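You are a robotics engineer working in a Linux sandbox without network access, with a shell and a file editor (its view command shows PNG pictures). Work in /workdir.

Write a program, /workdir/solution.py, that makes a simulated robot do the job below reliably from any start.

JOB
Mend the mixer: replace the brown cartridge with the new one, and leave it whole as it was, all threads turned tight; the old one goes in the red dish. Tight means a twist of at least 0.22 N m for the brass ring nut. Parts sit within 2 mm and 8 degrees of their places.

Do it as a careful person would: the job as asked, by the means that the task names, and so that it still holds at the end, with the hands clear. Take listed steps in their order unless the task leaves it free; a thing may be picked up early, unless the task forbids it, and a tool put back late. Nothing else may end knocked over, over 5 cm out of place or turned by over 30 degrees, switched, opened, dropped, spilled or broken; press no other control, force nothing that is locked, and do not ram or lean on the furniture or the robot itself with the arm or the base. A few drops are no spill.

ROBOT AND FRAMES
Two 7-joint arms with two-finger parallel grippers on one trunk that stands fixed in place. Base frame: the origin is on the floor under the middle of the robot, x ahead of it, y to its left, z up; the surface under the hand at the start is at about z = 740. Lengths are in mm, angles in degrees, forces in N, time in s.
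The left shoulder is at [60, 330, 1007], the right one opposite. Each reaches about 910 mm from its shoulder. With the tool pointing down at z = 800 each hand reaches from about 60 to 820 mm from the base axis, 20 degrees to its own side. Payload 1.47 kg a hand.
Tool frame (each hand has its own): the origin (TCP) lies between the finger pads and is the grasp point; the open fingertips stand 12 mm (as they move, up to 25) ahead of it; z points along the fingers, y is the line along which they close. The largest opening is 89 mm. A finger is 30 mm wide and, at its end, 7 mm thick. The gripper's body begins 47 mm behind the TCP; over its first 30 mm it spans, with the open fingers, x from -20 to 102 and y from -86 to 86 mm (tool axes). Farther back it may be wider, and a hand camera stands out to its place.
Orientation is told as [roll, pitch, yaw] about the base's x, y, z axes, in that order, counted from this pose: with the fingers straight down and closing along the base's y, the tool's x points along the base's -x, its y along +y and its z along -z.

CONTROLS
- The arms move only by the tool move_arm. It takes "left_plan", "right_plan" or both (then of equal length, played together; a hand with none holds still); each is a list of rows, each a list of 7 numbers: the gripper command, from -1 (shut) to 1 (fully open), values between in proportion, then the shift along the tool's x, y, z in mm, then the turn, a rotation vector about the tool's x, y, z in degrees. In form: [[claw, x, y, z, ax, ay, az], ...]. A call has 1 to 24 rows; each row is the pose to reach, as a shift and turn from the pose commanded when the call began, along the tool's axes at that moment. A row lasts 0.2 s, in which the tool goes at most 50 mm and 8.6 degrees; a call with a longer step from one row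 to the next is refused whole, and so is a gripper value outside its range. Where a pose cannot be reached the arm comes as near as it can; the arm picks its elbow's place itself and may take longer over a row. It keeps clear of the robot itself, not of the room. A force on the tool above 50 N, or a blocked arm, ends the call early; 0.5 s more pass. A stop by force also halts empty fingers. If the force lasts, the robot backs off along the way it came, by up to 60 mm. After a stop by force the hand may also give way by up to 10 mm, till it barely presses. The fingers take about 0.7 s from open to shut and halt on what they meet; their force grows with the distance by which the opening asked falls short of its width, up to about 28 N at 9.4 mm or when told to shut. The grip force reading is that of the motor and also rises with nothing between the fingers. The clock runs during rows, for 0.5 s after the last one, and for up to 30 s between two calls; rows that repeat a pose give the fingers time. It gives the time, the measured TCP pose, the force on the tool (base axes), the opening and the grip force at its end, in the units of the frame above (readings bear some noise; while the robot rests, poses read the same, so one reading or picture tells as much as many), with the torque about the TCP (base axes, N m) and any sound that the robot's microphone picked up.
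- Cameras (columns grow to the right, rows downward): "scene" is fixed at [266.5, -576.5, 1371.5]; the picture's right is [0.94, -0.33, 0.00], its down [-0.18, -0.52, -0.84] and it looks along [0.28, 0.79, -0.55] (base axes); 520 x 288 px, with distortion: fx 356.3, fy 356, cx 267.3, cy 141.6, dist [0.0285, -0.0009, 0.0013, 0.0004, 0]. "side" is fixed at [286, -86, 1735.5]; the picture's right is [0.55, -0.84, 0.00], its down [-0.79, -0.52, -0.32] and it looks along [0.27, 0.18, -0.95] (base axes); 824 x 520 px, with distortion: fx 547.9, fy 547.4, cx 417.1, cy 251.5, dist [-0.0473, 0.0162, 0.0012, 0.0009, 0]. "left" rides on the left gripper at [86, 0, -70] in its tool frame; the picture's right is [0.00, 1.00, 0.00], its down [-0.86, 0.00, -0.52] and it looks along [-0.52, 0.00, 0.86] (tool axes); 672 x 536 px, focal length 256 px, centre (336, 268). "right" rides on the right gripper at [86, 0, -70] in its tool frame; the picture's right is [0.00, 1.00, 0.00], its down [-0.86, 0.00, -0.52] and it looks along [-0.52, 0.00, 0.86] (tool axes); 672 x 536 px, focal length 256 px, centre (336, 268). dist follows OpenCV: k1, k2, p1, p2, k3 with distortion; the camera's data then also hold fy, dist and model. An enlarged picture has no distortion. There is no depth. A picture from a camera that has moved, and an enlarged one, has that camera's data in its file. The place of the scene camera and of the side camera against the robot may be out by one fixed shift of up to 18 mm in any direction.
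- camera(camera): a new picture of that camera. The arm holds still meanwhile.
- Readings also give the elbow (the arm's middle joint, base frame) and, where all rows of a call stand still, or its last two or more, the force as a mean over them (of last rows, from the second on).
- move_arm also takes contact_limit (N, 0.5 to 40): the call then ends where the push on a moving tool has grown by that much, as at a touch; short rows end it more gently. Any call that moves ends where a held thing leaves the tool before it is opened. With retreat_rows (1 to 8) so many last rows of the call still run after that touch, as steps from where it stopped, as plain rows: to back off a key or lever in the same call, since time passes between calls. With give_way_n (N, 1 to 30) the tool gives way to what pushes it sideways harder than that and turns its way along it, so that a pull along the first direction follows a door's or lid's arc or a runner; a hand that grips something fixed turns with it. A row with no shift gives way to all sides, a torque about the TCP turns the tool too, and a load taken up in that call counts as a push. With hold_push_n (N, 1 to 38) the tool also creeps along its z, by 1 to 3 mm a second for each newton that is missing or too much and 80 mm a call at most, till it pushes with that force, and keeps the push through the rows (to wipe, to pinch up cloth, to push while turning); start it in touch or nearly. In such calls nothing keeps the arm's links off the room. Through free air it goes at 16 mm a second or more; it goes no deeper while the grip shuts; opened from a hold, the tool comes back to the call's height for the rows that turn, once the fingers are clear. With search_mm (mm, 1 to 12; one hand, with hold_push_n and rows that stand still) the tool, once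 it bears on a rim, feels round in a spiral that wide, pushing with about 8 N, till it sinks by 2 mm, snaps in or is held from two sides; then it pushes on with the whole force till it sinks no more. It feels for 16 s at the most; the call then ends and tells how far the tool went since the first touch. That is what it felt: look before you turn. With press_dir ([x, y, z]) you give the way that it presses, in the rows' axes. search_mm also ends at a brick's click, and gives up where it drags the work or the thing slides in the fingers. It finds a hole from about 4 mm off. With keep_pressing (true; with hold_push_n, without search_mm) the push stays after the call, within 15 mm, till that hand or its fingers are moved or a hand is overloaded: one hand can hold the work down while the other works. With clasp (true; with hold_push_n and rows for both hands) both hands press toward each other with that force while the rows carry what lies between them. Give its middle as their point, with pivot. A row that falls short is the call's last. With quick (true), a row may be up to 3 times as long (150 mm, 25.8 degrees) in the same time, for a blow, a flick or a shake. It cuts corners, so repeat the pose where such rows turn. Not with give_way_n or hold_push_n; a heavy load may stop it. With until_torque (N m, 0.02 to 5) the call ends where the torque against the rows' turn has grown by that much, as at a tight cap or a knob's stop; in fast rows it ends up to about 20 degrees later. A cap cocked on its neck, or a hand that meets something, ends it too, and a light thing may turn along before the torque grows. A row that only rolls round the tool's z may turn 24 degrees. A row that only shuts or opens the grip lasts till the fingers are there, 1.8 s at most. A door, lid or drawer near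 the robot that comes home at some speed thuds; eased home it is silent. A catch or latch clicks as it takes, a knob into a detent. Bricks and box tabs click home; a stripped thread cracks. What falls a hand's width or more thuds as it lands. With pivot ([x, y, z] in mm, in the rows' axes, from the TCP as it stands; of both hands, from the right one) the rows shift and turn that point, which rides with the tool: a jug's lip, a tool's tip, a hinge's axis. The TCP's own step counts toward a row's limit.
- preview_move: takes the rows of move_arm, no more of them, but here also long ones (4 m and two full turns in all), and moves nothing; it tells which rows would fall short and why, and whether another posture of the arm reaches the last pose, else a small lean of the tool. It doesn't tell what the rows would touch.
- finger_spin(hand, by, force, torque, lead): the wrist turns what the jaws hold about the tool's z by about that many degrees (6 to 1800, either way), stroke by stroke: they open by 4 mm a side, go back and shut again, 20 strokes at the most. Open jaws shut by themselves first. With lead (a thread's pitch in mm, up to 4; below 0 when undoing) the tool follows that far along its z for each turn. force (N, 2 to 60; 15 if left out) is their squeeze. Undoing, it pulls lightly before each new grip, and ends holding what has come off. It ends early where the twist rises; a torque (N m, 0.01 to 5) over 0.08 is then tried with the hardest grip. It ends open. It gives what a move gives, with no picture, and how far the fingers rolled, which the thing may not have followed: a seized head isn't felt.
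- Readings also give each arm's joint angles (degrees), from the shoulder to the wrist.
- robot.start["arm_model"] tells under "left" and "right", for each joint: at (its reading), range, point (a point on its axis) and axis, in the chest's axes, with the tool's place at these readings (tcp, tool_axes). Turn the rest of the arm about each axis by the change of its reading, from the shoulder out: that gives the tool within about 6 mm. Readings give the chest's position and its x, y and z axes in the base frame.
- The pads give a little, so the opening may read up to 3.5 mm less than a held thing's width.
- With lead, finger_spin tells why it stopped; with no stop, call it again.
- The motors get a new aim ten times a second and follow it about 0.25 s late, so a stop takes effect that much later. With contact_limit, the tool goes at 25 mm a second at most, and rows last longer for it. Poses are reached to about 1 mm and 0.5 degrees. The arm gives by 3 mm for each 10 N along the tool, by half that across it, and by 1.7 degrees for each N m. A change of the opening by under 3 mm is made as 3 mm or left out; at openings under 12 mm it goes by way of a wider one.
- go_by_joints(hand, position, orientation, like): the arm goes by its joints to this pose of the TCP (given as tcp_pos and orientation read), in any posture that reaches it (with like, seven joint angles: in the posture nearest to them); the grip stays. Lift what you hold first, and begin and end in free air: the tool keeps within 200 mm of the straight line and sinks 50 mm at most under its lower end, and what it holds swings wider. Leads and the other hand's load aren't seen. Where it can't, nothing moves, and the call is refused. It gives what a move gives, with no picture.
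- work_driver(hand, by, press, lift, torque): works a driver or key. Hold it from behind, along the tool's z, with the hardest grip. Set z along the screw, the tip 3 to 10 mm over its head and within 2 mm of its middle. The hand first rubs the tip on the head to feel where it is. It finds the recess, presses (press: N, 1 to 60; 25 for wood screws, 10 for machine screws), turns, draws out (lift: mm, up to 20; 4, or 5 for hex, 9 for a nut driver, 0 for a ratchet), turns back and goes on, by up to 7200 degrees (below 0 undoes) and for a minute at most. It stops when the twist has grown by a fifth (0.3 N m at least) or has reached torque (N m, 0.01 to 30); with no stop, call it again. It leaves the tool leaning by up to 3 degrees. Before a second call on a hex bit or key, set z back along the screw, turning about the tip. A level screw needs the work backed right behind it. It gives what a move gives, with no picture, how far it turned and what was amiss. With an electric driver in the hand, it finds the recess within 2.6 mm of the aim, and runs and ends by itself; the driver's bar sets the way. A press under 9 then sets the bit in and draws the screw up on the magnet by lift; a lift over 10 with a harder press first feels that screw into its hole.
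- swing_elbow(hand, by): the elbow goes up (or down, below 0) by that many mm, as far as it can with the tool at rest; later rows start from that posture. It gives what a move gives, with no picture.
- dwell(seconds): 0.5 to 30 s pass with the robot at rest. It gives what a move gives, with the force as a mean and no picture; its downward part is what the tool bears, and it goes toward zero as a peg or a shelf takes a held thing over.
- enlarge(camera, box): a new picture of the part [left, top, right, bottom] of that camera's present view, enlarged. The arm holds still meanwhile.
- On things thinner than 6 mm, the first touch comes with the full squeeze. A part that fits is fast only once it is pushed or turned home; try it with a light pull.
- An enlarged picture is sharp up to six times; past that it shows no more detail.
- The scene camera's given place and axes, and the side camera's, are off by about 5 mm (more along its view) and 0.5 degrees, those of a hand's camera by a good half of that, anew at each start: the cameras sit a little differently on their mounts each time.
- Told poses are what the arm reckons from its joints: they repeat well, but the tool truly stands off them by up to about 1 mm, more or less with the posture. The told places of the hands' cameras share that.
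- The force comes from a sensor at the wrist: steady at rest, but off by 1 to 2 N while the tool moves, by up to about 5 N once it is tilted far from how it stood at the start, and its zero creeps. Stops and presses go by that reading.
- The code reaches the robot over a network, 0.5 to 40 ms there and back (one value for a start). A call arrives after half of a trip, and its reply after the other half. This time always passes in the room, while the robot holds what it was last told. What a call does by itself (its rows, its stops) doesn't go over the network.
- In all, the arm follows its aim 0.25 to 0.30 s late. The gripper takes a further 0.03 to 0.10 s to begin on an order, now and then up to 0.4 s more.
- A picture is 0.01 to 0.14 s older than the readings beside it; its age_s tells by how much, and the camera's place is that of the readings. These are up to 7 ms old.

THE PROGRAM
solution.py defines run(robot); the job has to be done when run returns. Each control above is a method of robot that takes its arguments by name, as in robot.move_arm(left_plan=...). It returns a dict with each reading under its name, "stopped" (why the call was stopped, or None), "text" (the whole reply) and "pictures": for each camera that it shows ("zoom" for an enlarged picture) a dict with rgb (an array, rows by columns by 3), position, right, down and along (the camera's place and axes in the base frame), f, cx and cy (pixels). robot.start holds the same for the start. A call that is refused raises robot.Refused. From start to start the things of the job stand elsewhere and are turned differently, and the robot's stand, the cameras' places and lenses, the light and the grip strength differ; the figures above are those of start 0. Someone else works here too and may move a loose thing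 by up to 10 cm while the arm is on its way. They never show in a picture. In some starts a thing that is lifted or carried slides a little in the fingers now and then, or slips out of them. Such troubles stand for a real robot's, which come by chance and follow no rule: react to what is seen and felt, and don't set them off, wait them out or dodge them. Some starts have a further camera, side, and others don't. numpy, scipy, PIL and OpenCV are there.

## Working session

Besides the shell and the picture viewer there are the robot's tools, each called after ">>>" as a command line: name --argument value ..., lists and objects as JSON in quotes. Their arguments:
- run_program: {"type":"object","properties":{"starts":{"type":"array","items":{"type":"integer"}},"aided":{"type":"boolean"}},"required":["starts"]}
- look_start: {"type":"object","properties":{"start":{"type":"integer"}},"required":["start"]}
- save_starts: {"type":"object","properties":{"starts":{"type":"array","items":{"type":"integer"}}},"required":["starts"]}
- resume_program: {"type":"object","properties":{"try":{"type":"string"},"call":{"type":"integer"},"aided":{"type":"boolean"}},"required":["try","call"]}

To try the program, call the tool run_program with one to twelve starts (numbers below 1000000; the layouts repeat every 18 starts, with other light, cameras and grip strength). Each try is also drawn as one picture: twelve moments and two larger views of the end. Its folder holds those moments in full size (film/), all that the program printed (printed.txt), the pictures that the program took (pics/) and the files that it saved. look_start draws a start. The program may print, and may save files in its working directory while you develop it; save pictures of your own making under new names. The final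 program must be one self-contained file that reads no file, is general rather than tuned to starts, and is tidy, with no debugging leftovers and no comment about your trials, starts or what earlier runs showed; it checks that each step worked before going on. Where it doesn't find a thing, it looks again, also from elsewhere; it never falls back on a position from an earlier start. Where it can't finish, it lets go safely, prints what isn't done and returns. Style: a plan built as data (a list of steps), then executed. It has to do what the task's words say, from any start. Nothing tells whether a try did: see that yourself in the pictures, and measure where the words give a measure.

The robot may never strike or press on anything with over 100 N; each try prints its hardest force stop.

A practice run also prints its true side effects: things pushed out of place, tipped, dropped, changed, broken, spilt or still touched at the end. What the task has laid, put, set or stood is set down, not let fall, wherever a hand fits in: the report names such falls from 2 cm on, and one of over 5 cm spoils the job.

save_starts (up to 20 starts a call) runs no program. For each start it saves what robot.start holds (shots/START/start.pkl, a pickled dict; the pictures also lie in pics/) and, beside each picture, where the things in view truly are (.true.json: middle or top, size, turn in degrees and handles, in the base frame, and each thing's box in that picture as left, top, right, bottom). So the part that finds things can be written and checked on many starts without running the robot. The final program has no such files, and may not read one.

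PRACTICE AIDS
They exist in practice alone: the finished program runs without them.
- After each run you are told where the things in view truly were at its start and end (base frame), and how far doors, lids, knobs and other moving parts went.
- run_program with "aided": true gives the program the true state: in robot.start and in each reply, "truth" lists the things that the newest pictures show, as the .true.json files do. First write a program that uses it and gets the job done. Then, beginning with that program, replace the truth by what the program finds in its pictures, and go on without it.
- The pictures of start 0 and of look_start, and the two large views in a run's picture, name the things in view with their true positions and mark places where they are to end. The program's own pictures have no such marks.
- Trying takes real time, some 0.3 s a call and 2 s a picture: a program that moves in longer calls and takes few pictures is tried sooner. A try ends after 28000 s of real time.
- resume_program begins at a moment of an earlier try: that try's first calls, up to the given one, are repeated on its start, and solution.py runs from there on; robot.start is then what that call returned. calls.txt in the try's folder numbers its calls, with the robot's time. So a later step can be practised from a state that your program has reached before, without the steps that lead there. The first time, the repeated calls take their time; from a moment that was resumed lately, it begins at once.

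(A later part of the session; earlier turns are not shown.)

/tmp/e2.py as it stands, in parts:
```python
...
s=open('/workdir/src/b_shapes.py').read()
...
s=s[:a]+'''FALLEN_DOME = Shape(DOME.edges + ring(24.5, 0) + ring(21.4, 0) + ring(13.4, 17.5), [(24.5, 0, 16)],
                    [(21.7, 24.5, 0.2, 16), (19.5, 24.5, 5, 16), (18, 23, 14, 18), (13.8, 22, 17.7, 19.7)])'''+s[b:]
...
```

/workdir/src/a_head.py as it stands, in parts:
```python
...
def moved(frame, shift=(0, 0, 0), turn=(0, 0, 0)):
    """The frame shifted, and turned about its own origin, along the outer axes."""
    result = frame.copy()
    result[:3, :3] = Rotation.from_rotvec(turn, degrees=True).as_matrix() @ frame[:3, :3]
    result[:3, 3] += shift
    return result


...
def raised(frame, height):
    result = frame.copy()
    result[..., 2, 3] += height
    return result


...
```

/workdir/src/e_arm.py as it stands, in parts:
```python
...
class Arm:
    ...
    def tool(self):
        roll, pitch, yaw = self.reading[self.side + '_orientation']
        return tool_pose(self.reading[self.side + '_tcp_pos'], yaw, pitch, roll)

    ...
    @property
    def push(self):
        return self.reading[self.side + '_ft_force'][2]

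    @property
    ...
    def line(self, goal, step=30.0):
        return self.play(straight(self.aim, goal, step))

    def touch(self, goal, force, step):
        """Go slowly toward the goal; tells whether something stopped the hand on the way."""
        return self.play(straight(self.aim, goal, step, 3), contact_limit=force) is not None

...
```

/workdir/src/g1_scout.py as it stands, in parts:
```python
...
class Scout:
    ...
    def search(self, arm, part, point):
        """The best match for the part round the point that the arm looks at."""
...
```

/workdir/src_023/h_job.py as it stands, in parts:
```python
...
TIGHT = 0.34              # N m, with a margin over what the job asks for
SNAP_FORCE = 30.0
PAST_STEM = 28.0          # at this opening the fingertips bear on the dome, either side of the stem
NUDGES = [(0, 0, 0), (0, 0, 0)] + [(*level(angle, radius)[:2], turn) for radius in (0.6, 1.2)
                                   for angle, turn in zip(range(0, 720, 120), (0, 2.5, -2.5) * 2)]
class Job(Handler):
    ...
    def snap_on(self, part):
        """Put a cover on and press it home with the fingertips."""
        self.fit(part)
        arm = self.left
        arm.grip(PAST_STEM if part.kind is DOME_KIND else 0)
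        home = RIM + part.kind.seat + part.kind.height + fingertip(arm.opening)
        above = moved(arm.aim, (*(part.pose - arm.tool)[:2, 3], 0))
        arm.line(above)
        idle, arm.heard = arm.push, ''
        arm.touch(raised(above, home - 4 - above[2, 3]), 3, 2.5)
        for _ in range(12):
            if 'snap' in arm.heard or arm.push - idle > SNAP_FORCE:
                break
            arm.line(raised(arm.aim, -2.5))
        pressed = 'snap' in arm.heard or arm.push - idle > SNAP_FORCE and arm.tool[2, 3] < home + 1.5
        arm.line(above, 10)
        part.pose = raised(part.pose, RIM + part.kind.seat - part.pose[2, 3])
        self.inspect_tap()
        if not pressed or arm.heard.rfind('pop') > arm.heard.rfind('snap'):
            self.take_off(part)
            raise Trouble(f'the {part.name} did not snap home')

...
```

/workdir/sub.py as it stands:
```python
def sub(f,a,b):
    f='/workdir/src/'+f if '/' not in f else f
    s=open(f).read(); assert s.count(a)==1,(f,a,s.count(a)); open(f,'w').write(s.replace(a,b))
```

>>> run_program --starts '[59,61,49,50,51,52,54,55,56,57,60,62]'

```text
start 59: the program ran to its end; ended at 528 s after 325 calls; force stops 0; side effects: none; picture: runs/024_start59/film.png
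truly, at the start (base frame, mm): new cartridge middle [568.0, -109.0, 787.0], turned 139.0 degrees; chrome dome cover middle [527.0, 40.0, 867.0], turned -90.0 degrees; chrome mixer lever middle [496.0, 40.0, 891.0], turned -90.0 degrees; red dish top [475.0, -172.0, 753.0], turned -90.0 degrees; mixer tap body middle [503.0, 40.0, 803.0], turned -90.0 degrees; red dish middle [475.0, -172.0, 760.0], turned -90.0 degrees; blue work board middle [505.0, 40.0, 744.0], turned -90.0 degrees
truly, at the end (base frame, mm): new cartridge middle [526.0, 40.0, 857.0], turned -90.0 degrees; chrome dome cover middle [528.0, 40.0, 867.0], turned -91.0 degrees; chrome mixer lever middle [496.0, 40.0, 891.0], turned -90.0 degrees; brown cartridge middle [472.0, -174.0, 791.0], turned -90.0 degrees; red dish top [475.0, -172.0, 753.0], turned -90.0 degrees; red dish middle [475.0, -172.0, 760.0], turned -90.0 degrees; yellow duster middle [520.0, -707.0, 979.0], its own corners [[513.0, -607.0, 892.0], [506.0, -801.0, 898.0], [537.0, -796.0, 898.0], [522.0, -607.0, 905.0]], 8% lying open
The mixer is mended and the old cartridge is in the dish.

start 61: the program ran to its end; ended at 519 s after 318 calls; force stops 0; side effects: none; picture: runs/024_start61/film.png
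truly, at the start (base frame, mm): new cartridge middle [505.0, 85.0, 787.0], turned -156.0 degrees; chrome dome cover middle [527.0, 190.0, 867.0], turned -90.0 degrees; chrome mixer lever middle [496.0, 190.0, 891.0], turned -90.0 degrees; red dish top [475.0, -22.0, 753.0], turned -90.0 degrees; red dish middle [475.0, -22.0, 760.0], turned -90.0 degrees; mixer tap body middle [503.0, 190.0, 803.0], turned -90.0 degrees; blue work board middle [505.0, 190.0, 744.0], turned -90.0 degrees
truly, at the end (base frame, mm): new cartridge middle [527.0, 189.0, 857.0], turned -90.0 degrees; chrome dome cover middle [528.0, 189.0, 867.0], turned -90.0 degrees; chrome mixer lever middle [497.0, 190.0, 891.0], turned -91.0 degrees; brown cartridge middle [475.0, -22.0, 791.0], turned -89.0 degrees; red dish top [475.0, -22.0, 753.0], turned -90.0 degrees; yellow duster middle [520.0, -557.0, 979.0], its own corners [[513.0, -457.0, 892.0], [506.0, -651.0, 898.0], [537.0, -646.0, 898.0], [522.0, -457.0, 905.0]], 8% lying open; mixer tap body middle [504.0, 189.0, 803.0], turned -90.0 degrees; blue work board middle [505.0, 190.0, 744.0], turned -90.0 degrees
The mixer is mended and the old cartridge is in the dish.

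start 49: the program ran to its end; ended at 553 s after 328 calls; force stops 0; side effects: none; picture: runs/024_start49/film.png
truly, at the start (base frame, mm): new cartridge middle [696.0, -62.0, 787.0], turned -100.0 degrees; chrome dome cover middle [627.0, 90.0, 867.0], turned -90.0 degrees; chrome mixer lever middle [596.0, 90.0, 891.0], turned -90.0 degrees; red dish top [575.0, -122.0, 753.0], turned -90.0 degrees; red dish middle [575.0, -122.0, 760.0], turned -90.0 degrees; mixer tap body middle [603.0, 90.0, 803.0], turned -90.0 degrees; blue work board middle [605.0, 90.0, 744.0], turned -90.0 degrees
truly, at the end (base frame, mm): new cartridge middle [626.0, 90.0, 857.0], turned -89.0 degrees; chrome dome cover middle [627.0, 90.0, 867.0], turned -91.0 degrees; chrome mixer lever middle [596.0, 89.0, 891.0], turned -89.0 degrees; brown cartridge middle [572.0, -122.0, 791.0], turned -89.0 degrees; red dish top [575.0, -122.0, 753.0], turned -90.0 degrees
The mixer is mended and the old cartridge is in the dish.

start 50: the program ran to its end; ended at 587 s after 361 calls; force stops 0; side effects: none; picture: runs/024_start50/film.png
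truly, at the start (base frame, mm): new cartridge middle [755.0, -84.0, 778.0], turned 111.0 degrees; chrome dome cover middle [627.0, 90.0, 867.0], turned -90.0 degrees; chrome mixer lever middle [596.0, 90.0, 891.0], turned -90.0 degrees; red dish top [575.0, -122.0, 753.0], turned -90.0 degrees; red dish middle [575.0, -122.0, 760.0], turned -90.0 degrees; mixer tap body middle [603.0, 90.0, 803.0], turned -90.0 degrees; blue work board middle [605.0, 90.0, 744.0], turned -90.0 degrees
truly, at the end (base frame, mm): new cartridge middle [627.0, 90.0, 857.0], turned -92.0 degrees; chrome dome cover middle [629.0, 90.0, 867.0], turned -90.0 degrees; chrome mixer lever middle [597.0, 90.0, 891.0], turned -92.0 degrees; brown cartridge middle [572.0, -125.0, 791.0], turned -89.0 degrees; red dish top [576.0, -122.0, 753.0], turned -90.0 degrees
The mixer is mended and the old cartridge is in the dish.

start 51: the program ran to its end; ended at 561 s after 334 calls; force stops 0; side effects: none; picture: runs/024_start51/film.png
truly, at the start (base frame, mm): new cartridge middle [645.0, 21.0, 787.0], turned -166.0 degrees; chrome dome cover middle [677.0, 140.0, 867.0], turned -90.0 degrees; chrome mixer lever middle [646.0, 140.0, 891.0], turned -90.0 degrees; red dish top [701.0, -72.0, 753.0], turned 103.0 degrees; mixer tap body middle [653.0, 140.0, 803.0], turned -90.0 degrees; blue work board middle [655.0, 140.0, 744.0], turned -90.0 degrees
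truly, at the end (base frame, mm): new cartridge middle [677.0, 140.0, 857.0], turned -90.0 degrees; chrome dome cover middle [678.0, 140.0, 867.0], turned -90.0 degrees; chrome mixer lever middle [647.0, 140.0, 891.0], turned -90.0 degrees; brown cartridge middle [701.0, -70.0, 791.0], turned -86.0 degrees; red dish top [701.0, -72.0, 753.0], turned 103.0 degrees
The mixer is mended and the old cartridge is in the dish.

start 52: the program ran to its end; ended at 523 s after 321 calls; force stops 0; side effects: none; picture: runs/024_start52/film.png
truly, at the start (base frame, mm): new cartridge middle [570.0, 21.0, 787.0], turned 104.0 degrees; chrome dome cover middle [577.0, 140.0, 867.0], turned -90.0 degrees; chrome mixer lever middle [546.0, 140.0, 891.0], turned -90.0 degrees; red dish top [525.0, -72.0, 753.0], turned -90.0 degrees; red dish middle [525.0, -72.0, 760.0], turned -90.0 degrees; mixer tap body middle [553.0, 140.0, 803.0], turned -90.0 degrees; blue work board middle [555.0, 140.0, 744.0], turned -90.0 degrees
truly, at the end (base frame, mm): new cartridge middle [576.0, 140.0, 857.0], turned -92.0 degrees; chrome dome cover middle [577.0, 140.0, 867.0], turned -91.0 degrees; chrome mixer lever middle [546.0, 140.0, 891.0], turned -91.0 degrees; brown cartridge middle [522.0, -70.0, 791.0], turned -89.0 degrees; red dish top [525.0, -72.0, 753.0], turned -90.0 degrees; yellow duster middle [570.0, -607.0, 979.0], its own corners [[563.0, -506.0, 892.0], [557.0, -700.0, 898.0], [588.0, -696.0, 898.0], [572.0, -507.0, 905.0]], 8% lying open; mixer tap body middle [553.0, 140.0, 803.0], turned -90.0 degrees
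truly, parts that move: teal gift box lid flap turns from 90 (shut) to 0 (open) degrees: 0 at the start, 0 to 0 on the way, 0 at the end
The mixer is mended and the old cartridge is in the dish.

start 54: the program ran to its end; ended at 512 s after 318 calls; force stops 0; side effects: none; picture: runs/024_start54/film.png
truly, at the start (base frame, mm): new cartridge middle [554.0, -15.0, 787.0], turned -21.0 degrees; chrome dome cover middle [577.0, 90.0, 867.0], turned -90.0 degrees; chrome mixer lever middle [546.0, 90.0, 891.0], turned -90.0 degrees; red dish top [525.0, -122.0, 753.0], turned -90.0 degrees; red dish middle [525.0, -122.0, 760.0], turned -90.0 degrees; mixer tap body middle [553.0, 90.0, 803.0], turned -90.0 degrees; blue work board middle [555.0, 90.0, 744.0], turned -90.0 degrees
truly, at the end (base frame, mm): new cartridge middle [576.0, 89.0, 857.0], turned -89.0 degrees; chrome dome cover middle [577.0, 90.0, 867.0], turned -90.0 degrees; chrome mixer lever middle [546.0, 89.0, 891.0], turned -88.0 degrees; brown cartridge middle [526.0, -121.0, 791.0], turned -89.0 degrees; red dish top [525.0, -122.0, 753.0], turned -90.0 degrees; yellow duster middle [570.0, -657.0, 979.0], its own corners [[563.0, -557.0, 892.0], [556.0, -751.0, 898.0], [587.0, -746.0, 898.0], [572.0, -557.0, 905.0]], 8% lying open; red dish middle [525.0, -122.0, 760.0], turned -90.0 degrees
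The mixer is mended and the old cartridge is in the dish.

start 55: the program ran to its end; ended at 663 s after 389 calls; force stops 0; side effects: none; picture: runs/024_start55/film.png
truly, at the start (base frame, mm): new cartridge middle [746.0, -115.0, 787.0], turned 121.0 degrees; chrome dome cover middle [677.0, 40.0, 867.0], turned -90.0 degrees; chrome mixer lever middle [646.0, 40.0, 891.0], turned -90.0 degrees; red dish top [625.0, -172.0, 753.0], turned -90.0 degrees; mixer tap body middle [653.0, 40.0, 803.0], turned -90.0 degrees; blue work board middle [655.0, 40.0, 744.0], turned -90.0 degrees
truly, at the end (base frame, mm): new cartridge middle [676.0, 40.0, 857.0], turned -91.0 degrees; chrome dome cover middle [678.0, 40.0, 867.0], turned -90.0 degrees; chrome mixer lever middle [647.0, 41.0, 891.0], turned -91.0 degrees; brown cartridge middle [623.0, -170.0, 791.0], turned -109.0 degrees; red dish top [626.0, -172.0, 753.0], turned -90.0 degrees
snap the lever on: the lever slipped out of the fingers
The mixer is mended and the old cartridge is in the dish.

start 56: the program ran to its end; ended at 534 s after 322 calls; force stops 0; side effects: none; picture: runs/024_start56/film.png
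truly, at the start (base frame, mm): new cartridge middle [639.0, -74.0, 787.0], turned 47.0 degrees; chrome dome cover middle [577.0, 90.0, 867.0], turned -90.0 degrees; chrome mixer lever middle [546.0, 90.0, 891.0], turned -90.0 degrees; red dish top [525.0, -122.0, 753.0], turned -90.0 degrees; mixer tap body middle [553.0, 90.0, 803.0], turned -90.0 degrees; red dish middle [525.0, -122.0, 760.0], turned -90.0 degrees; blue work board middle [555.0, 90.0, 744.0], turned -90.0 degrees
truly, at the end (base frame, mm): new cartridge middle [577.0, 90.0, 857.0], turned -91.0 degrees; chrome dome cover middle [578.0, 89.0, 867.0], turned -89.0 degrees; chrome mixer lever middle [547.0, 89.0, 891.0], turned -90.0 degrees; brown cartridge middle [521.0, -124.0, 791.0], turned -89.0 degrees; red dish top [526.0, -122.0, 753.0], turned -90.0 degrees; yellow duster middle [570.0, -657.0, 979.0], its own corners [[563.0, -557.0, 892.0], [556.0, -751.0, 898.0], [587.0, -746.0, 898.0], [572.0, -557.0, 905.0]], 8% lying open; red dish middle [526.0, -122.0, 760.0], turned -90.0 degrees
The mixer is mended and the old cartridge is in the dish.

start 57: the program ran to its end; ended at 671 s after 366 calls; force stops 0; side effects: none; picture: runs/024_start57/film.png
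truly, at the start (base frame, mm): new cartridge middle [649.0, -108.0, 787.0], turned -125.0 degrees; chrome dome cover middle [577.0, -10.0, 867.0], turned -90.0 degrees; chrome mixer lever middle [546.0, -10.0, 891.0], turned -90.0 degrees; red dish top [632.0, -226.0, 753.0], turned 13.0 degrees; red dish middle [632.0, -226.0, 760.0], turned 13.0 degrees; mixer tap body middle [553.0, -10.0, 803.0], turned -90.0 degrees; blue work board middle [555.0, -10.0, 744.0], turned -90.0 degrees
truly, at the end (base frame, mm): new cartridge middle [577.0, -10.0, 857.0], turned -92.0 degrees; chrome dome cover middle [578.0, -11.0, 867.0], turned -90.0 degrees; chrome mixer lever middle [547.0, -10.0, 891.0], turned -91.0 degrees; brown cartridge middle [630.0, -220.0, 791.0], turned -83.0 degrees; red dish top [633.0, -227.0, 753.0], turned 13.0 degrees
The mixer is mended and the old cartridge is in the dish.

start 60: the program ran to its end; ended at 564 s after 338 calls; force stops 0; side effects: none; picture: runs/024_start60/film.png
truly, at the start (base frame, mm): new cartridge middle [721.0, -41.0, 787.0], turned 4.0 degrees; chrome dome cover middle [677.0, 140.0, 867.0], turned -90.0 degrees; chrome mixer lever middle [646.0, 140.0, 891.0], turned -90.0 degrees; red dish top [625.0, -72.0, 753.0], turned -90.0 degrees; mixer tap body middle [653.0, 140.0, 803.0], turned -90.0 degrees; red dish middle [625.0, -72.0, 760.0], turned -90.0 degrees; blue work board middle [655.0, 140.0, 744.0], turned -90.0 degrees
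truly, at the end (base frame, mm): new cartridge middle [677.0, 140.0, 857.0], turned -89.0 degrees; chrome dome cover middle [678.0, 140.0, 867.0], turned -90.0 degrees; chrome mixer lever middle [647.0, 140.0, 891.0], turned -90.0 degrees; brown cartridge middle [624.0, -74.0, 791.0], turned -89.0 degrees; red dish top [626.0, -72.0, 753.0], turned -90.0 degrees
The mixer is mended and the old cartridge is in the dish.

start 62: the program ran to its end; ended at 573 s after 348 calls; force stops 0; side effects: none; picture: runs/024_start62/film.png
truly, at the start (base frame, mm): new cartridge middle [681.0, -17.0, 757.0], turned 95.0 degrees; chrome dome cover middle [527.0, 190.0, 867.0], turned -90.0 degrees; chrome mixer lever middle [496.0, 190.0, 891.0], turned -90.0 degrees; red dish top [475.0, -22.0, 753.0], turned -90.0 degrees; red dish middle [475.0, -22.0, 760.0], turned -90.0 degrees; mixer tap body middle [503.0, 190.0, 803.0], turned -90.0 degrees; blue work board middle [505.0, 190.0, 744.0], turned -90.0 degrees
truly, at the end (base frame, mm): new cartridge middle [526.0, 189.0, 857.0], turned -90.0 degrees; chrome dome cover middle [528.0, 189.0, 867.0], turned -90.0 degrees; chrome mixer lever middle [496.0, 189.0, 891.0], turned -90.0 degrees; brown cartridge middle [475.0, -21.0, 791.0], turned -90.0 degrees; red dish top [475.0, -22.0, 753.0], turned -90.0 degrees; yellow duster middle [520.0, -557.0, 979.0], its own corners [[513.0, -457.0, 892.0], [506.0, -651.0, 898.0], [537.0, -646.0, 898.0], [522.0, -457.0, 905.0]], 8% lying open; mixer tap body middle [504.0, 190.0, 803.0], turned -90.0 degrees; blue work board middle [505.0, 190.0, 744.0], turned -90.0 degrees
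The mixer is mended and the old cartridge is in the dish.
```

```bash
cd /workdir && ls runs/024_start50 && cat > summ.py <<'EOF'
import sys,glob,re,pickle,numpy as np
def P(s): return np.array(eval(s))
for d in sorted(glob.glob(f'runs/{sys.argv[1]}_*')):
    T=open(d+'/trace.txt').read().split('\n');L=pickle.load(open(d+'/log.pkl','rb'))
    tw=[float(re.search(r' tw (\S+)',l)[1]) for l in T if 'turn_nut' in l][-3:]
    seen=[]
    for l in T:
        m=re.search(r'find_on_tap\((.*?)(?:, )?P(\[.*?\])\) -> \((\S+), P(\[.*?\])',l)
        if m: seen.append((m[1],P(m[4])[:2]-P(m[2])[:2],float(m[3])))
    def rel(n,k): 
        x=[s[1] for s in seen if s[0]==n]; return x[k] if x else np.zeros(2)
    F=max(np.linalg.norm(r[s+'_ft_force']) for n,k,r in L for s in('left','right') if s+'_ft_force' in r)
    j1=max(abs(r['left_joint angles'][0]) for n,k,r in L[3:] if 'left_joint angles' in r)
    snaps=[np.round(r['left_ft_force']).astype(int).tolist() for n,k,r in L if 'snap' in str(r.get('heard',''))]
    ev=[l.split()[0]+':'+re.sub(r'\(.*','',l.split()[2]) for l in T if re.search(r'^\s*\d+\s+\S+\s+(unwind|shove)\(',l)]
    print(d[9:],'tw',tw,'dome end-start',np.round(rel('dome',-1)-rel('dome',0),1),'lever',np.round(rel('lever',-1)-rel('lever',0),1),'F %.0f j1 %.0f'%(F,j1),snaps,''.join(r.get('heard','')[:1] for n,k,r in L if r.get('heard')),ev,'minscore',min(s[2] for s in seen))
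EOF
python summ.py 023; python summ.py 024
```

```text
calls.txt
film
film.png
log.pkl
pics
printed.txt
solution.py
trace.txt
start41 tw [0.36, 0.32, 0.4] dome end-start [-0.3  0.3] lever [-0.1 -0.3] F 24 j1 175 [[-5, 2, 18], [-7, 6, 22]] ppss [] minscore 0.75
start42 tw [0.34, 0.37, 0.42] dome end-start [-0.2 -0.1] lever [-0.6  0.2] F 23 j1 47 [[-6, 2, 17], [-9, 3, 21]] ppss [] minscore 0.72
start43 tw [0.32, 0.37, 0.47] dome end-start [0.1 0. ] lever [-0.1 -0.2] F 22 j1 163 [[-4, 5, 22], [-4, 2, 18]] ppsts [] minscore 0.69
start44 tw [0.27, 0.37, 0.42] dome end-start [0.2 0.2] lever [-0.1  0. ] F 21 j1 64 [[-8, 2, 20], [-7, 3, 18]] ppttss [] minscore 0.65
start45 tw [0.3, 0.42, 0.38] dome end-start [-0.1  0.3] lever [0.3 0.1] F 23 j1 64 [[-6, 2, 18], [-6, 2, 22]] ppss ['301:shove'] minscore 0.65
start46 tw [0.44, 0.33, 0.36] dome end-start [-0.4  0.1] lever [-0.1 -0.1] F 20 j1 60 [[-7, 2, 19], [-6, 1, 18]] ppss [] minscore 0.7
start47 tw [0.35, 0.36, 0.39] dome end-start [-1.3  0.3] lever [ 0. -0.] F 24 j1 63 [[-8, 3, 22], [-9, 5, 22]] ppss [] minscore 0.72
start48 tw [0.28, 0.36, 0.45] dome end-start [-0.1  0. ] lever [-0.6  0. ] F 21 j1 62 [[-7, 3, 19], [-6, 4, 20], [0, 0, 0]] ppssps [] minscore 0.77
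start53 tw [0.33, 0.31, 0.43] dome end-start [-0.2 -0.4] lever [0.1 0. ] F 22 j1 49 [[-6, 2, 17], [-8, 2, 20]] tppss [] minscore 0.66
start58 tw [0.34, 0.39, 0.45] dome end-start [0.  0.3] lever [0.4 0.2] F 22 j1 62 [[-6, 3, 19], [-6, 3, 21]] ppss [] minscore 0.63
start49 tw [0.32, 0.37, 0.44] dome end-start [0.  0.3] lever [-0.2  0.3] F 23 j1 60 [[-5, 2, 18], [-7, 4, 21]] ppss [] minscore 0.7
start50 tw [0.31, 0.38, 0.54] dome end-start [-0.3  0.3] lever [-0.1  0.2] F 25 j1 61 [[-7, 3, 20], [-9, 5, 23]] ppss [] minscore 0.7
start51 tw [0.22, 0.37, 0.42] dome end-start [ 1.  -0.2] lever [-0.1  0.1] F 23 j1 50 [[-8, 2, 21], [-8, 2, 22]] ppss [] minscore 0.67
start52 tw [0.34, 0.39, 0.36] dome end-start [-0.5  0. ] lever [-0.2  0.2] F 24 j1 140 [[-7, 3, 17], [-8, 4, 22]] ppss ['115:unwind'] minscore 0.68
start54 tw [0.29, 0.35, 0.39] dome end-start [-0.3  0. ] lever [-0.5 -0.1] F 21 j1 64 [[-6, 5, 19], [-7, 4, 17]] ppss [] minscore 0.71
start55 tw [0.25, 0.39, 0.42] dome end-start [-0.2  0.2] lever [-1.   0.3] F 24 j1 46 [[-6, 3, 20], [-5, 3, 23]] ppss [] minscore 0.73
start56 tw [0.3, 0.43, 0.52] dome end-start [0.3 0.4] lever [-0.5 -0.1] F 22 j1 149 [[-5, 2, 20], [-7, 5, 20]] ppss ['119:unwind'] minscore 0.73
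start57 tw [0.27, 0.39, 0.44] dome end-start [-0.2  0.2] lever [-0.5  0. ] F 22 j1 168 [[-6, 3, 19], [-8, 5, 20]] ppss ['142:unwind'] minscore 0.72
start59 tw [0.21, 0.43, 0.42] dome end-start [ 0.2 -0.4] lever [-0.6 -0.1] F 24 j1 92 [[-7, 5, 22], [-8, 3, 23], [-1, 0, 1]] ppssps [] minscore 0.68
start60 tw [0.36, 0.3, 0.44] dome end-start [0.3 0.3] lever [0.7 0.5] F 20 j1 47 [[-7, 1, 18], [-7, 3, 19]] ppss [] minscore 0.69
start61 tw [0.25, 0.41, 0.49] dome end-start [0.  0.1] lever [0.2 0. ] F 23 j1 122 [[-8, 1, 20], [-10, 4, 21]] ppss ['115:unwind'] minscore 0.72
start62 tw [0.35, 0.33, 0.46] dome end-start [-0.   0.1] lever [0.2 0.1] F 23 j1 50 [[-7, 2, 20], [-9, 3, 21]] ppss [] minscore 0.68
```

```bash
cd /workdir && grep -n "\.push\b" src/* && python - <<'EOF'
from sub import sub
sub('e_arm.py', """    def push(self):
        return self.reading[self.side + '_ft_force'][2]
""", """    def force(self):
        return np.array(self.reading[self.side + '_ft_force'])
""")
sub('h_job.py', """        idle, arm.heard = arm.push, ''
        arm.touch(raised(above, home - 4 - above[2, 3]), 3, 2.5)
        for _ in range(12):
            if 'snap' in arm.heard or arm.push - idle > SNAP_FORCE:
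                break
            arm.line(raised(arm.aim, -2.5))
        pressed = 'snap' in arm.heard or arm.push - idle > SNAP_FORCE and arm.tool[2, 3] < home + 1.5
""", """        idle, arm.heard = arm.force, ''
        arm.touch(raised(above, home - 4 - above[2, 3]), 3, 2.5)
        for _ in range(14):
            *sideways, push = arm.force - idle
            if 'snap' in arm.heard or push > SNAP_FORCE:
                break
            arm.line(moved(arm.aim, (*np.clip(GIVE * np.array(sideways), -1, 1), -2.5)))
        pressed = 'snap' in arm.heard or push > SNAP_FORCE and arm.tool[2, 3] < home + 1.5
""")
sub('h_job.py', """SNAP_FORCE = 30.0
""", """SNAP_FORCE = 30.0
GIVE = 0.22               # mm for each N by which a pressing hand yields sideways
""")
EOF
./build.sh dev; timeout 500 python mock.py 0 2>&1 | tail -4; cat mkresume.py; grep -n "carry_out" runs/024_start59/trace.txt; awk '$1>=274 && $1<=286' runs/024_start59/trace.txt | cut -c1-160
```

```text
src/h_job.py:132:        idle, arm.heard = arm.push, ''
src/h_job.py:135:            if 'snap' in arm.heard or arm.push - idle > SNAP_FORCE:
src/h_job.py:138:        pressed = 'snap' in arm.heard or arm.push - idle > SNAP_FORCE and arm.tool[2, 3] < home + 1.5
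1878 solution.py
The mixer is mended and the old cartridge is in the dish.
0 t 404 cpu 5 picks 6 []
# mkresume.py RUN STEP "name=pose(...)" ... : dev build that carries on with a recorded room
import sys,re,os
run,step=sys.argv[1:3];T=open(f'runs/{run}/trace.txt').read()
last=lambda p:re.findall(p,T)[-1]
mount=eval(last(r'fit_mount.*-> \(P(\[.*?\])'));tap=eval(last(r'find_on_tap.*-> \(0\.[6-9]\d, P(\[.*?\])'));dish=eval(last(r'find_dish.*-> \(0\.[6-9]\d, P(\[.*?\])'));board=eval(last(r'find_board.*-> \(0\.[6-9]\d, P(\[.*?\])'))
os.system('./build.sh dev')
extra=''.join(f"    R.parts['{a.split('=',1)[0]}'].pose = {a.split('=',1)[1]}\n" for a in sys.argv[3:] if '=' in a)
open('solution.py','a').write(f'''
def _run(robot):
    robot.start = dict(robot.start, pictures={{s: robot.camera(camera=s)['pictures'][s] for s in ('left', 'right')}})
    job = Job(robot); R = job.room
    job.left.mount = pose({mount[:3]}, pitch=-{mount[4]}) @ pose(yaw={mount[3]})
    R.tap = pose(({tap[0]}, {tap[1]}, RIM), 180); R.dish = pose({dish[:3]}, {dish[3]}); R.board = pose({board[:3]}, {board[3]})
    on = lambda k: raised(R.tap, R.parts[k].kind.seat)
{extra}    job.withdraw()
    for step in PLAN[{step}:]:
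        step.tries = 2
        if job.carry_out(step): break
    job.carry_out(LAST_STEP)
''')
1:   0    0.0 carry_out(find the tap)
8:   4   12.3 carry_out(measure how the camera sits)
21:  16   38.8 carry_out(find the red dish)
25:  18   44.1 carry_out(stand the new cartridge ready)
31:  21   45.3 carry_out(pull off the lever)
67:  37   69.9 carry_out(pull off the dome)
103:  56   98.7 carry_out(unscrew the ring nut)
163: 113  188.8 carry_out(put the old cartridge in the dish)
208: 140  238.2 carry_out(set the new cartridge in)
248: 165  276.9 carry_out(screw the ring nut tight)
333: 240  426.6 carry_out(snap the dome on)
382: 278  471.9 carry_out(snap the lever on)
434: 319  516.6 carry_out(see that the old cartridge is in the dish)
440: 322  519.9 carry_out(take the hands away)
 274  469.1   HEARD snap
 275  470.2   STOP stopped in row 4 (left hand): the held thing left the tool; the commanded pose is now the measured one
 275  470.2   inspect_tap()
 276  471.9     travel(left, T[527.6, 38.9, 940.0, -6.9, 0.0, 0.0], 89.00) -> None at T[527.4, 39.1, 940.0, -6.9, 0.0, 0.1] w 88.7 F [-0.6, -0.5, 0.4] tw 0.01 s
 277  471.9     find_flat(BLOCK, P[527.6, 38.9, 857.0, 179.7, 0.0], 12, 6) -> (0.84, P[527.8, 38.7, 857.0, 179.7, 0.0])
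 278  471.9     find_on_tap(dome, P[527.8, 38.7, 857.0, 179.7, 0.0]) -> (0.80, P[527.7, 39.4, 857.0, 179.7, 0.0])
 278  471.9   = inspect_tap -> 
 278  471.9 carry_out(snap the lever on)
 278  471.9   locate(lever)
 278  471.9   inspect_tap()
 279  473.6     travel(left, T[527.7, 39.4, 940.0, -6.9, 0.0, 0.0], 89.00) -> None at T[527.3, 39.1, 940.0, -6.9, 0.0, 0.1] w 88.7 F [-0.6, -0.2, 0.6] tw 0.01 s
 280  473.6     find_flat(BLOCK, P[527.7, 39.4, 857.0, 179.7, 0.0], 12, 6) -> (0.84, P[527.7, 38.7, 857.0, 179.7, 0.0])
 281  473.6     find_on_tap(dome, P[527.7, 38.7, 857.0, 179.7, 0.0]) -> (0.80, P[527.6, 39.4, 857.0, 179.7, 0.0])
 281  473.6   = inspect_tap -> 
 281  473.6   locate(lever)
 281  473.6   choose(lever, list1) -> Move(4 left hold P[-0.0, 0.0, 28.2, 15.0, 180.0] -> P[527.6, 39.4, 879.0, -179.7, 0.0])
 281  473.6   pick(lever, Move(4 left hold P[-0.0, 0.0, 28.2, 15.0, 180.0] -> P[527.6, 39.4, 879.0, -179.7, 0.0]))
 282  477.2     travel(left, T[578.3, 189.4, 812.9, 15.7, 0.0, 0.0], 66.80) -> None at T[578.8, 189.6, 812.5, 15.6, 0.1, 0.0] w 66.8 F [-0.6, -0.6, 0.4] tw 0.00
 283  477.2     find_part(lever, P[578.3, 189.4, 749.2, -179.3, 0.0]) -> (0.77, P[578.9, 188.8, 749.3, -179.3, 0.0])
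 283  477.2     settle(left, T[578.9, 188.8, 813.1, 15.7, 0.0, 0.0], 1.20) -> None at T[578.8, 189.6, 812.5, 15.6, 0.1, 0.0] w 66.8 F [-0.6, -0.6, 0.4] tw 0.00 
 284  479.7     touch(left, T[578.9, 188.8, 777.6, 15.7, 0.0, 0.0], 5, 5) -> False at T[579.0, 188.3, 777.5, 15.6, 0.1, 0.0] w 66.8 F [-0.7, -0.3, 0.5] tw 0.02 
 285  479.7     find_part(lever, P[578.9, 188.8, 749.3, -179.3, 0.0]) -> (0.74, P[578.3, 189.0, 749.3, -179.4, 0.0])
```

>>> run_program --starts '[63,64,65,66,67,68,69,70,71,72,73,77]'

```text
start 63: the program ran to its end; ended at 610 s after 359 calls; force stops 0; side effects: none; picture: runs/025_start63/film.png
truly, at the start (base frame, mm): new cartridge middle [702.0, -61.0, 787.0], turned -143.0 degrees; chrome dome cover middle [627.0, 90.0, 867.0], turned -90.0 degrees; chrome mixer lever middle [596.0, 90.0, 891.0], turned -90.0 degrees; red dish top [575.0, -122.0, 753.0], turned -90.0 degrees; mixer tap body middle [603.0, 90.0, 803.0], turned -90.0 degrees; blue work board middle [605.0, 90.0, 744.0], turned -90.0 degrees; red dish middle [575.0, -122.0, 760.0], turned -90.0 degrees
truly, at the end (base frame, mm): new cartridge middle [626.0, 90.0, 857.0], turned -90.0 degrees; chrome dome cover middle [627.0, 90.0, 867.0], turned -91.0 degrees; chrome mixer lever middle [596.0, 90.0, 891.0], turned -90.0 degrees; brown cartridge middle [573.0, -124.0, 791.0], turned -89.0 degrees; red dish top [575.0, -122.0, 753.0], turned -90.0 degrees
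stand the new cartridge ready: the new cartridge slipped out of the fingers
The mixer is mended and the old cartridge is in the dish.

start 64: the program ran to its end; ended at 526 s after 315 calls; force stops 0; side effects: none; picture: runs/025_start64/film.png
truly, at the start (base frame, mm): new cartridge middle [703.0, 29.0, 787.0], turned -141.0 degrees; chrome dome cover middle [627.0, 190.0, 867.0], turned -90.0 degrees; chrome mixer lever middle [596.0, 190.0, 891.0], turned -90.0 degrees; red dish top [575.0, -22.0, 753.0], turned -90.0 degrees; red dish middle [575.0, -22.0, 760.0], turned -90.0 degrees; mixer tap body middle [603.0, 190.0, 803.0], turned -90.0 degrees; blue work board middle [605.0, 190.0, 744.0], turned -90.0 degrees
truly, at the end (base frame, mm): new cartridge middle [627.0, 190.0, 857.0], turned -88.0 degrees; chrome dome cover middle [628.0, 190.0, 867.0], turned -90.0 degrees; chrome mixer lever middle [597.0, 189.0, 891.0], turned -87.0 degrees; brown cartridge middle [575.0, -21.0, 791.0], turned -90.0 degrees; red dish top [575.0, -22.0, 753.0], turned -90.0 degrees; yellow duster middle [620.0, -557.0, 979.0], its own corners [[613.0, -457.0, 892.0], [606.0, -651.0, 898.0], [637.0, -646.0, 898.0], [622.0, -457.0, 905.0]], 8% lying open; mixer tap body middle [604.0, 190.0, 803.0], turned -90.0 degrees
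The mixer is mended and the old cartridge is in the dish.

start 65: the program ran to its end; ended at 582 s after 332 calls; force stops 0; side effects: none; picture: runs/025_start65/film.png
truly, at the start (base frame, mm): new cartridge middle [688.0, -154.0, 787.0], turned -112.0 degrees; chrome dome cover middle [627.0, 40.0, 867.0], turned -90.0 degrees; chrome mixer lever middle [596.0, 40.0, 891.0], turned -90.0 degrees; red dish top [575.0, -172.0, 753.0], turned -90.0 degrees
truly, at the end (base frame, mm): new cartridge middle [627.0, 40.0, 857.0], turned -89.0 degrees; chrome dome cover middle [628.0, 40.0, 867.0], turned -91.0 degrees; chrome mixer lever middle [597.0, 39.0, 891.0], turned -88.0 degrees; brown cartridge middle [573.0, -170.0, 791.0], turned -110.0 degrees; red dish top [575.0, -172.0, 753.0], turned -90.0 degrees; red dish middle [575.0, -172.0, 760.0], turned -90.0 degrees
The mixer is mended and the old cartridge is in the dish.

start 66: the program ran to its end; ended at 3199 s after 1371 calls; force stops 0; side effects: none; picture: runs/025_start66/film.png
truly, at the start (base frame, mm): new cartridge middle [690.0, -114.0, 787.0], turned -99.0 degrees; chrome dome cover middle [627.0, -10.0, 867.0], turned -90.0 degrees; chrome mixer lever middle [596.0, -10.0, 891.0], turned -90.0 degrees; red dish top [575.0, -222.0, 753.0], turned -90.0 degrees; red dish middle [575.0, -222.0, 760.0], turned -90.0 degrees
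truly, at the end (base frame, mm): new cartridge middle [578.0, 132.0, 787.0], turned -89.0 degrees; brass ring nut middle [627.0, -10.0, 865.0], turned 32.0 degrees; chrome dome cover middle [679.0, 134.0, 759.0], turned -90.0 degrees; chrome mixer lever middle [648.0, 234.0, 762.0], turned -90.0 degrees; brown cartridge middle [626.0, -10.0, 857.0], turned -90.0 degrees; red dish top [575.0, -222.0, 753.0], turned -90.0 degrees; red dish middle [575.0, -222.0, 760.0], turned -90.0 degrees
unscrew the ring nut: the ring nut slipped out of the fingers
unscrew the ring nut: the ring nut is not to be seen
unscrew the ring nut: the ring nut is not to be seen
unscrew the ring nut: the ring nut is not to be seen
unscrew the ring nut: the ring nut is not to be seen
unscrew the ring nut: the ring nut is not to be seen
Not done: unscrew the ring nut; put the old cartridge in the dish; set the new cartridge in; screw the ring nut tight; snap the dome on; snap the lever on; see that the old cartridge is in the dish.

start 67: the program ran to its end; ended at 681 s after 376 calls; force stops 0; side effects: none; picture: runs/025_start67/film.png
truly, at the start (base frame, mm): new cartridge middle [696.0, -62.0, 787.0], turned -100.0 degrees; chrome dome cover middle [627.0, 90.0, 867.0], turned -90.0 degrees; chrome mixer lever middle [596.0, 90.0, 891.0], turned -90.0 degrees; red dish top [575.0, -122.0, 753.0], turned -90.0 degrees; mixer tap body middle [603.0, 90.0, 803.0], turned -90.0 degrees; blue work board middle [605.0, 90.0, 744.0], turned -90.0 degrees; red dish middle [575.0, -122.0, 760.0], turned -90.0 degrees
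truly, at the end (base frame, mm): new cartridge middle [626.0, 90.0, 857.0], turned -89.0 degrees; chrome dome cover middle [627.0, 90.0, 867.0], turned -91.0 degrees; chrome mixer lever middle [596.0, 89.0, 891.0], turned -90.0 degrees; brown cartridge middle [576.0, -122.0, 791.0], turned -88.0 degrees; red dish top [575.0, -122.0, 753.0], turned -90.0 degrees
find the tap: the tap is not to be seen
measure how the camera sits: the views of the lever do not agree
measure how the camera sits: the views of the lever do not agree
The mixer is mended and the old cartridge is in the dish.

start 68: the program ran to its end; ended at 598 s after 342 calls; force stops 0; side effects: none; picture: runs/025_start68/film.png
truly, at the start (base frame, mm): new cartridge middle [755.0, -84.0, 778.0], turned 111.0 degrees; chrome dome cover middle [627.0, 90.0, 867.0], turned -90.0 degrees; chrome mixer lever middle [596.0, 90.0, 891.0], turned -90.0 degrees; red dish top [575.0, -122.0, 753.0], turned -90.0 degrees; red dish middle [575.0, -122.0, 760.0], turned -90.0 degrees; mixer tap body middle [603.0, 90.0, 803.0], turned -90.0 degrees; blue work board middle [605.0, 90.0, 744.0], turned -90.0 degrees
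truly, at the end (base frame, mm): new cartridge middle [626.0, 90.0, 857.0], turned -92.0 degrees; chrome dome cover middle [628.0, 90.0, 867.0], turned -90.0 degrees; chrome mixer lever middle [597.0, 91.0, 891.0], turned -92.0 degrees; brown cartridge middle [572.0, -124.0, 791.0], turned -89.0 degrees; red dish top [575.0, -122.0, 753.0], turned -90.0 degrees
The mixer is mended and the old cartridge is in the dish.

start 69: the program ran to its end; ended at 570 s after 340 calls; force stops 0; side effects: none; picture: runs/025_start69/film.png
truly, at the start (base frame, mm): new cartridge middle [645.0, 21.0, 787.0], turned -166.0 degrees; chrome dome cover middle [677.0, 140.0, 867.0], turned -90.0 degrees; chrome mixer lever middle [646.0, 140.0, 891.0], turned -90.0 degrees; red dish top [701.0, -72.0, 753.0], turned 103.0 degrees; mixer tap body middle [653.0, 140.0, 803.0], turned -90.0 degrees; blue work board middle [655.0, 140.0, 744.0], turned -90.0 degrees
truly, at the end (base frame, mm): new cartridge middle [676.0, 139.0, 857.0], turned -89.0 degrees; brass ring nut middle [678.0, 139.0, 860.0], turned -105.0 degrees; chrome dome cover middle [678.0, 139.0, 867.0], turned -90.0 degrees; chrome mixer lever middle [900.0, 206.0, 753.0], turned 104.0 degrees; brown cartridge middle [696.0, -71.0, 791.0], turned -97.0 degrees; red dish top [701.0, -72.0, 753.0], turned 103.0 degrees
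pull off the lever: the lever slipped out of the fingers
snap the dome on: the dome slipped out of the fingers
snap the lever on: no hand can get at the lever
snap the lever on: no hand can get at the lever
snap the lever on: no hand can get at the lever
snap the lever on: no hand can get at the lever
snap the lever on: no hand can get at the lever
snap the lever on: no hand can get at the lever
Not done: snap the lever on; see that the old cartridge is in the dish.

start 70: the program ran to its end; ended at 543 s after 309 calls; force stops 0; side effects: none; picture: runs/025_start70/film.png
truly, at the start (base frame, mm): new cartridge middle [570.0, 21.0, 787.0], turned 104.0 degrees; chrome dome cover middle [577.0, 140.0, 867.0], turned -90.0 degrees; chrome mixer lever middle [546.0, 140.0, 891.0], turned -90.0 degrees; red dish top [525.0, -72.0, 753.0], turned -90.0 degrees; mixer tap body middle [553.0, 140.0, 803.0], turned -90.0 degrees; blue work board middle [555.0, 140.0, 744.0], turned -90.0 degrees; red dish middle [525.0, -72.0, 760.0], turned -90.0 degrees
truly, at the end (base frame, mm): new cartridge middle [577.0, 140.0, 857.0], turned -92.0 degrees; chrome dome cover middle [578.0, 139.0, 867.0], turned -90.0 degrees; chrome mixer lever middle [547.0, 141.0, 891.0], turned -93.0 degrees; brown cartridge middle [526.0, -71.0, 791.0], turned -89.0 degrees; red dish top [526.0, -72.0, 753.0], turned -90.0 degrees; yellow duster middle [570.0, -607.0, 979.0], its own corners [[563.0, -507.0, 892.0], [556.0, -701.0, 898.0], [587.0, -696.0, 898.0], [572.0, -507.0, 905.0]], 8% lying open; mixer tap body middle [554.0, 139.0, 803.0], turned -90.0 degrees
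The mixer is mended and the old cartridge is in the dish.

start 71: the program ran to its end; ended at 696 s after 401 calls; force stops 0; side effects: none; picture: runs/025_start71/film.png
truly, at the start (base frame, mm): new cartridge middle [806.0, 39.0, 758.0], turned -109.0 degrees; chrome dome cover middle [677.0, 140.0, 867.0], turned -90.0 degrees; chrome mixer lever middle [646.0, 140.0, 891.0], turned -90.0 degrees; red dish top [625.0, -72.0, 753.0], turned -90.0 degrees; mixer tap body middle [653.0, 140.0, 803.0], turned -90.0 degrees; blue work board middle [655.0, 140.0, 744.0], turned -90.0 degrees
truly, at the end (base frame, mm): new cartridge middle [678.0, 140.0, 857.0], turned -91.0 degrees; chrome dome cover middle [678.0, 140.0, 867.0], turned -90.0 degrees; chrome mixer lever middle [647.0, 140.0, 891.0], turned -90.0 degrees; brown cartridge middle [625.0, -74.0, 791.0], turned -89.0 degrees; red dish top [626.0, -72.0, 753.0], turned -90.0 degrees
stand the new cartridge ready: the new cartridge cannot be set down where it should go
set the new cartridge in: the new cartridge slipped out of the fingers
The mixer is mended and the old cartridge is in the dish.

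start 72: the program ran to its end; ended at 540 s after 317 calls; force stops 0; side effects: none; picture: runs/025_start72/film.png
truly, at the start (base frame, mm): new cartridge middle [554.0, -15.0, 787.0], turned -21.0 degrees; chrome dome cover middle [577.0, 90.0, 867.0], turned -90.0 degrees; chrome mixer lever middle [546.0, 90.0, 891.0], turned -90.0 degrees; red dish top [525.0, -122.0, 753.0], turned -90.0 degrees; mixer tap body middle [553.0, 90.0, 803.0], turned -90.0 degrees; blue work board middle [555.0, 90.0, 744.0], turned -90.0 degrees; red dish middle [525.0, -122.0, 760.0], turned -90.0 degrees
truly, at the end (base frame, mm): new cartridge middle [577.0, 90.0, 857.0], turned -93.0 degrees; chrome dome cover middle [578.0, 90.0, 867.0], turned -91.0 degrees; chrome mixer lever middle [547.0, 91.0, 891.0], turned -93.0 degrees; brown cartridge middle [523.0, -121.0, 791.0], turned -89.0 degrees; red dish top [526.0, -122.0, 753.0], turned -90.0 degrees; yellow duster middle [570.0, -657.0, 979.0], its own corners [[563.0, -557.0, 892.0], [556.0, -751.0, 898.0], [587.0, -746.0, 898.0], [572.0, -557.0, 905.0]], 8% lying open; red dish middle [526.0, -122.0, 760.0], turned -90.0 degrees
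The mixer is mended and the old cartridge is in the dish.

start 73: the program ran to its end; ended at 650 s after 370 calls; force stops 0; side effects: none; picture: runs/025_start73/film.png
truly, at the start (base frame, mm): new cartridge middle [746.0, -116.0, 787.0], turned 120.0 degrees; chrome dome cover middle [677.0, 40.0, 867.0], turned -90.0 degrees; chrome mixer lever middle [646.0, 40.0, 891.0], turned -90.0 degrees; red dish top [625.0, -172.0, 753.0], turned -90.0 degrees; red dish middle [625.0, -172.0, 760.0], turned -90.0 degrees
truly, at the end (base frame, mm): new cartridge middle [677.0, 40.0, 857.0], turned -91.0 degrees; chrome dome cover middle [678.0, 40.0, 867.0], turned -91.0 degrees; chrome mixer lever middle [647.0, 41.0, 891.0], turned -92.0 degrees; brown cartridge middle [619.0, -172.0, 791.0], turned -90.0 degrees; red dish top [625.0, -172.0, 753.0], turned -90.0 degrees
The mixer is mended and the old cartridge is in the dish.

start 77: the program ran to its end; ended at 554 s after 320 calls; force stops 0; side effects: none; picture: runs/025_start77/film.png
truly, at the start (base frame, mm): new cartridge middle [568.0, -109.0, 787.0], turned 139.0 degrees; chrome dome cover middle [527.0, 40.0, 867.0], turned -90.0 degrees; chrome mixer lever middle [496.0, 40.0, 891.0], turned -90.0 degrees; red dish top [475.0, -172.0, 753.0], turned -90.0 degrees; mixer tap body middle [503.0, 40.0, 803.0], turned -90.0 degrees; red dish middle [475.0, -172.0, 760.0], turned -90.0 degrees; blue work board middle [505.0, 40.0, 744.0], turned -90.0 degrees
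truly, at the end (base frame, mm): new cartridge middle [528.0, 39.0, 857.0], turned -91.0 degrees; chrome dome cover middle [529.0, 39.0, 867.0], turned -90.0 degrees; chrome mixer lever middle [497.0, 40.0, 891.0], turned -91.0 degrees; brown cartridge middle [475.0, -171.0, 791.0], turned -90.0 degrees; red dish top [476.0, -172.0, 753.0], turned -90.0 degrees; red dish middle [476.0, -172.0, 760.0], turned -90.0 degrees; yellow duster middle [520.0, -707.0, 979.0], its own corners [[513.0, -607.0, 892.0], [506.0, -801.0, 898.0], [537.0, -796.0, 898.0], [522.0, -607.0, 905.0]], 8% lying open
The mixer is mended and the old cartridge is in the dish.
```

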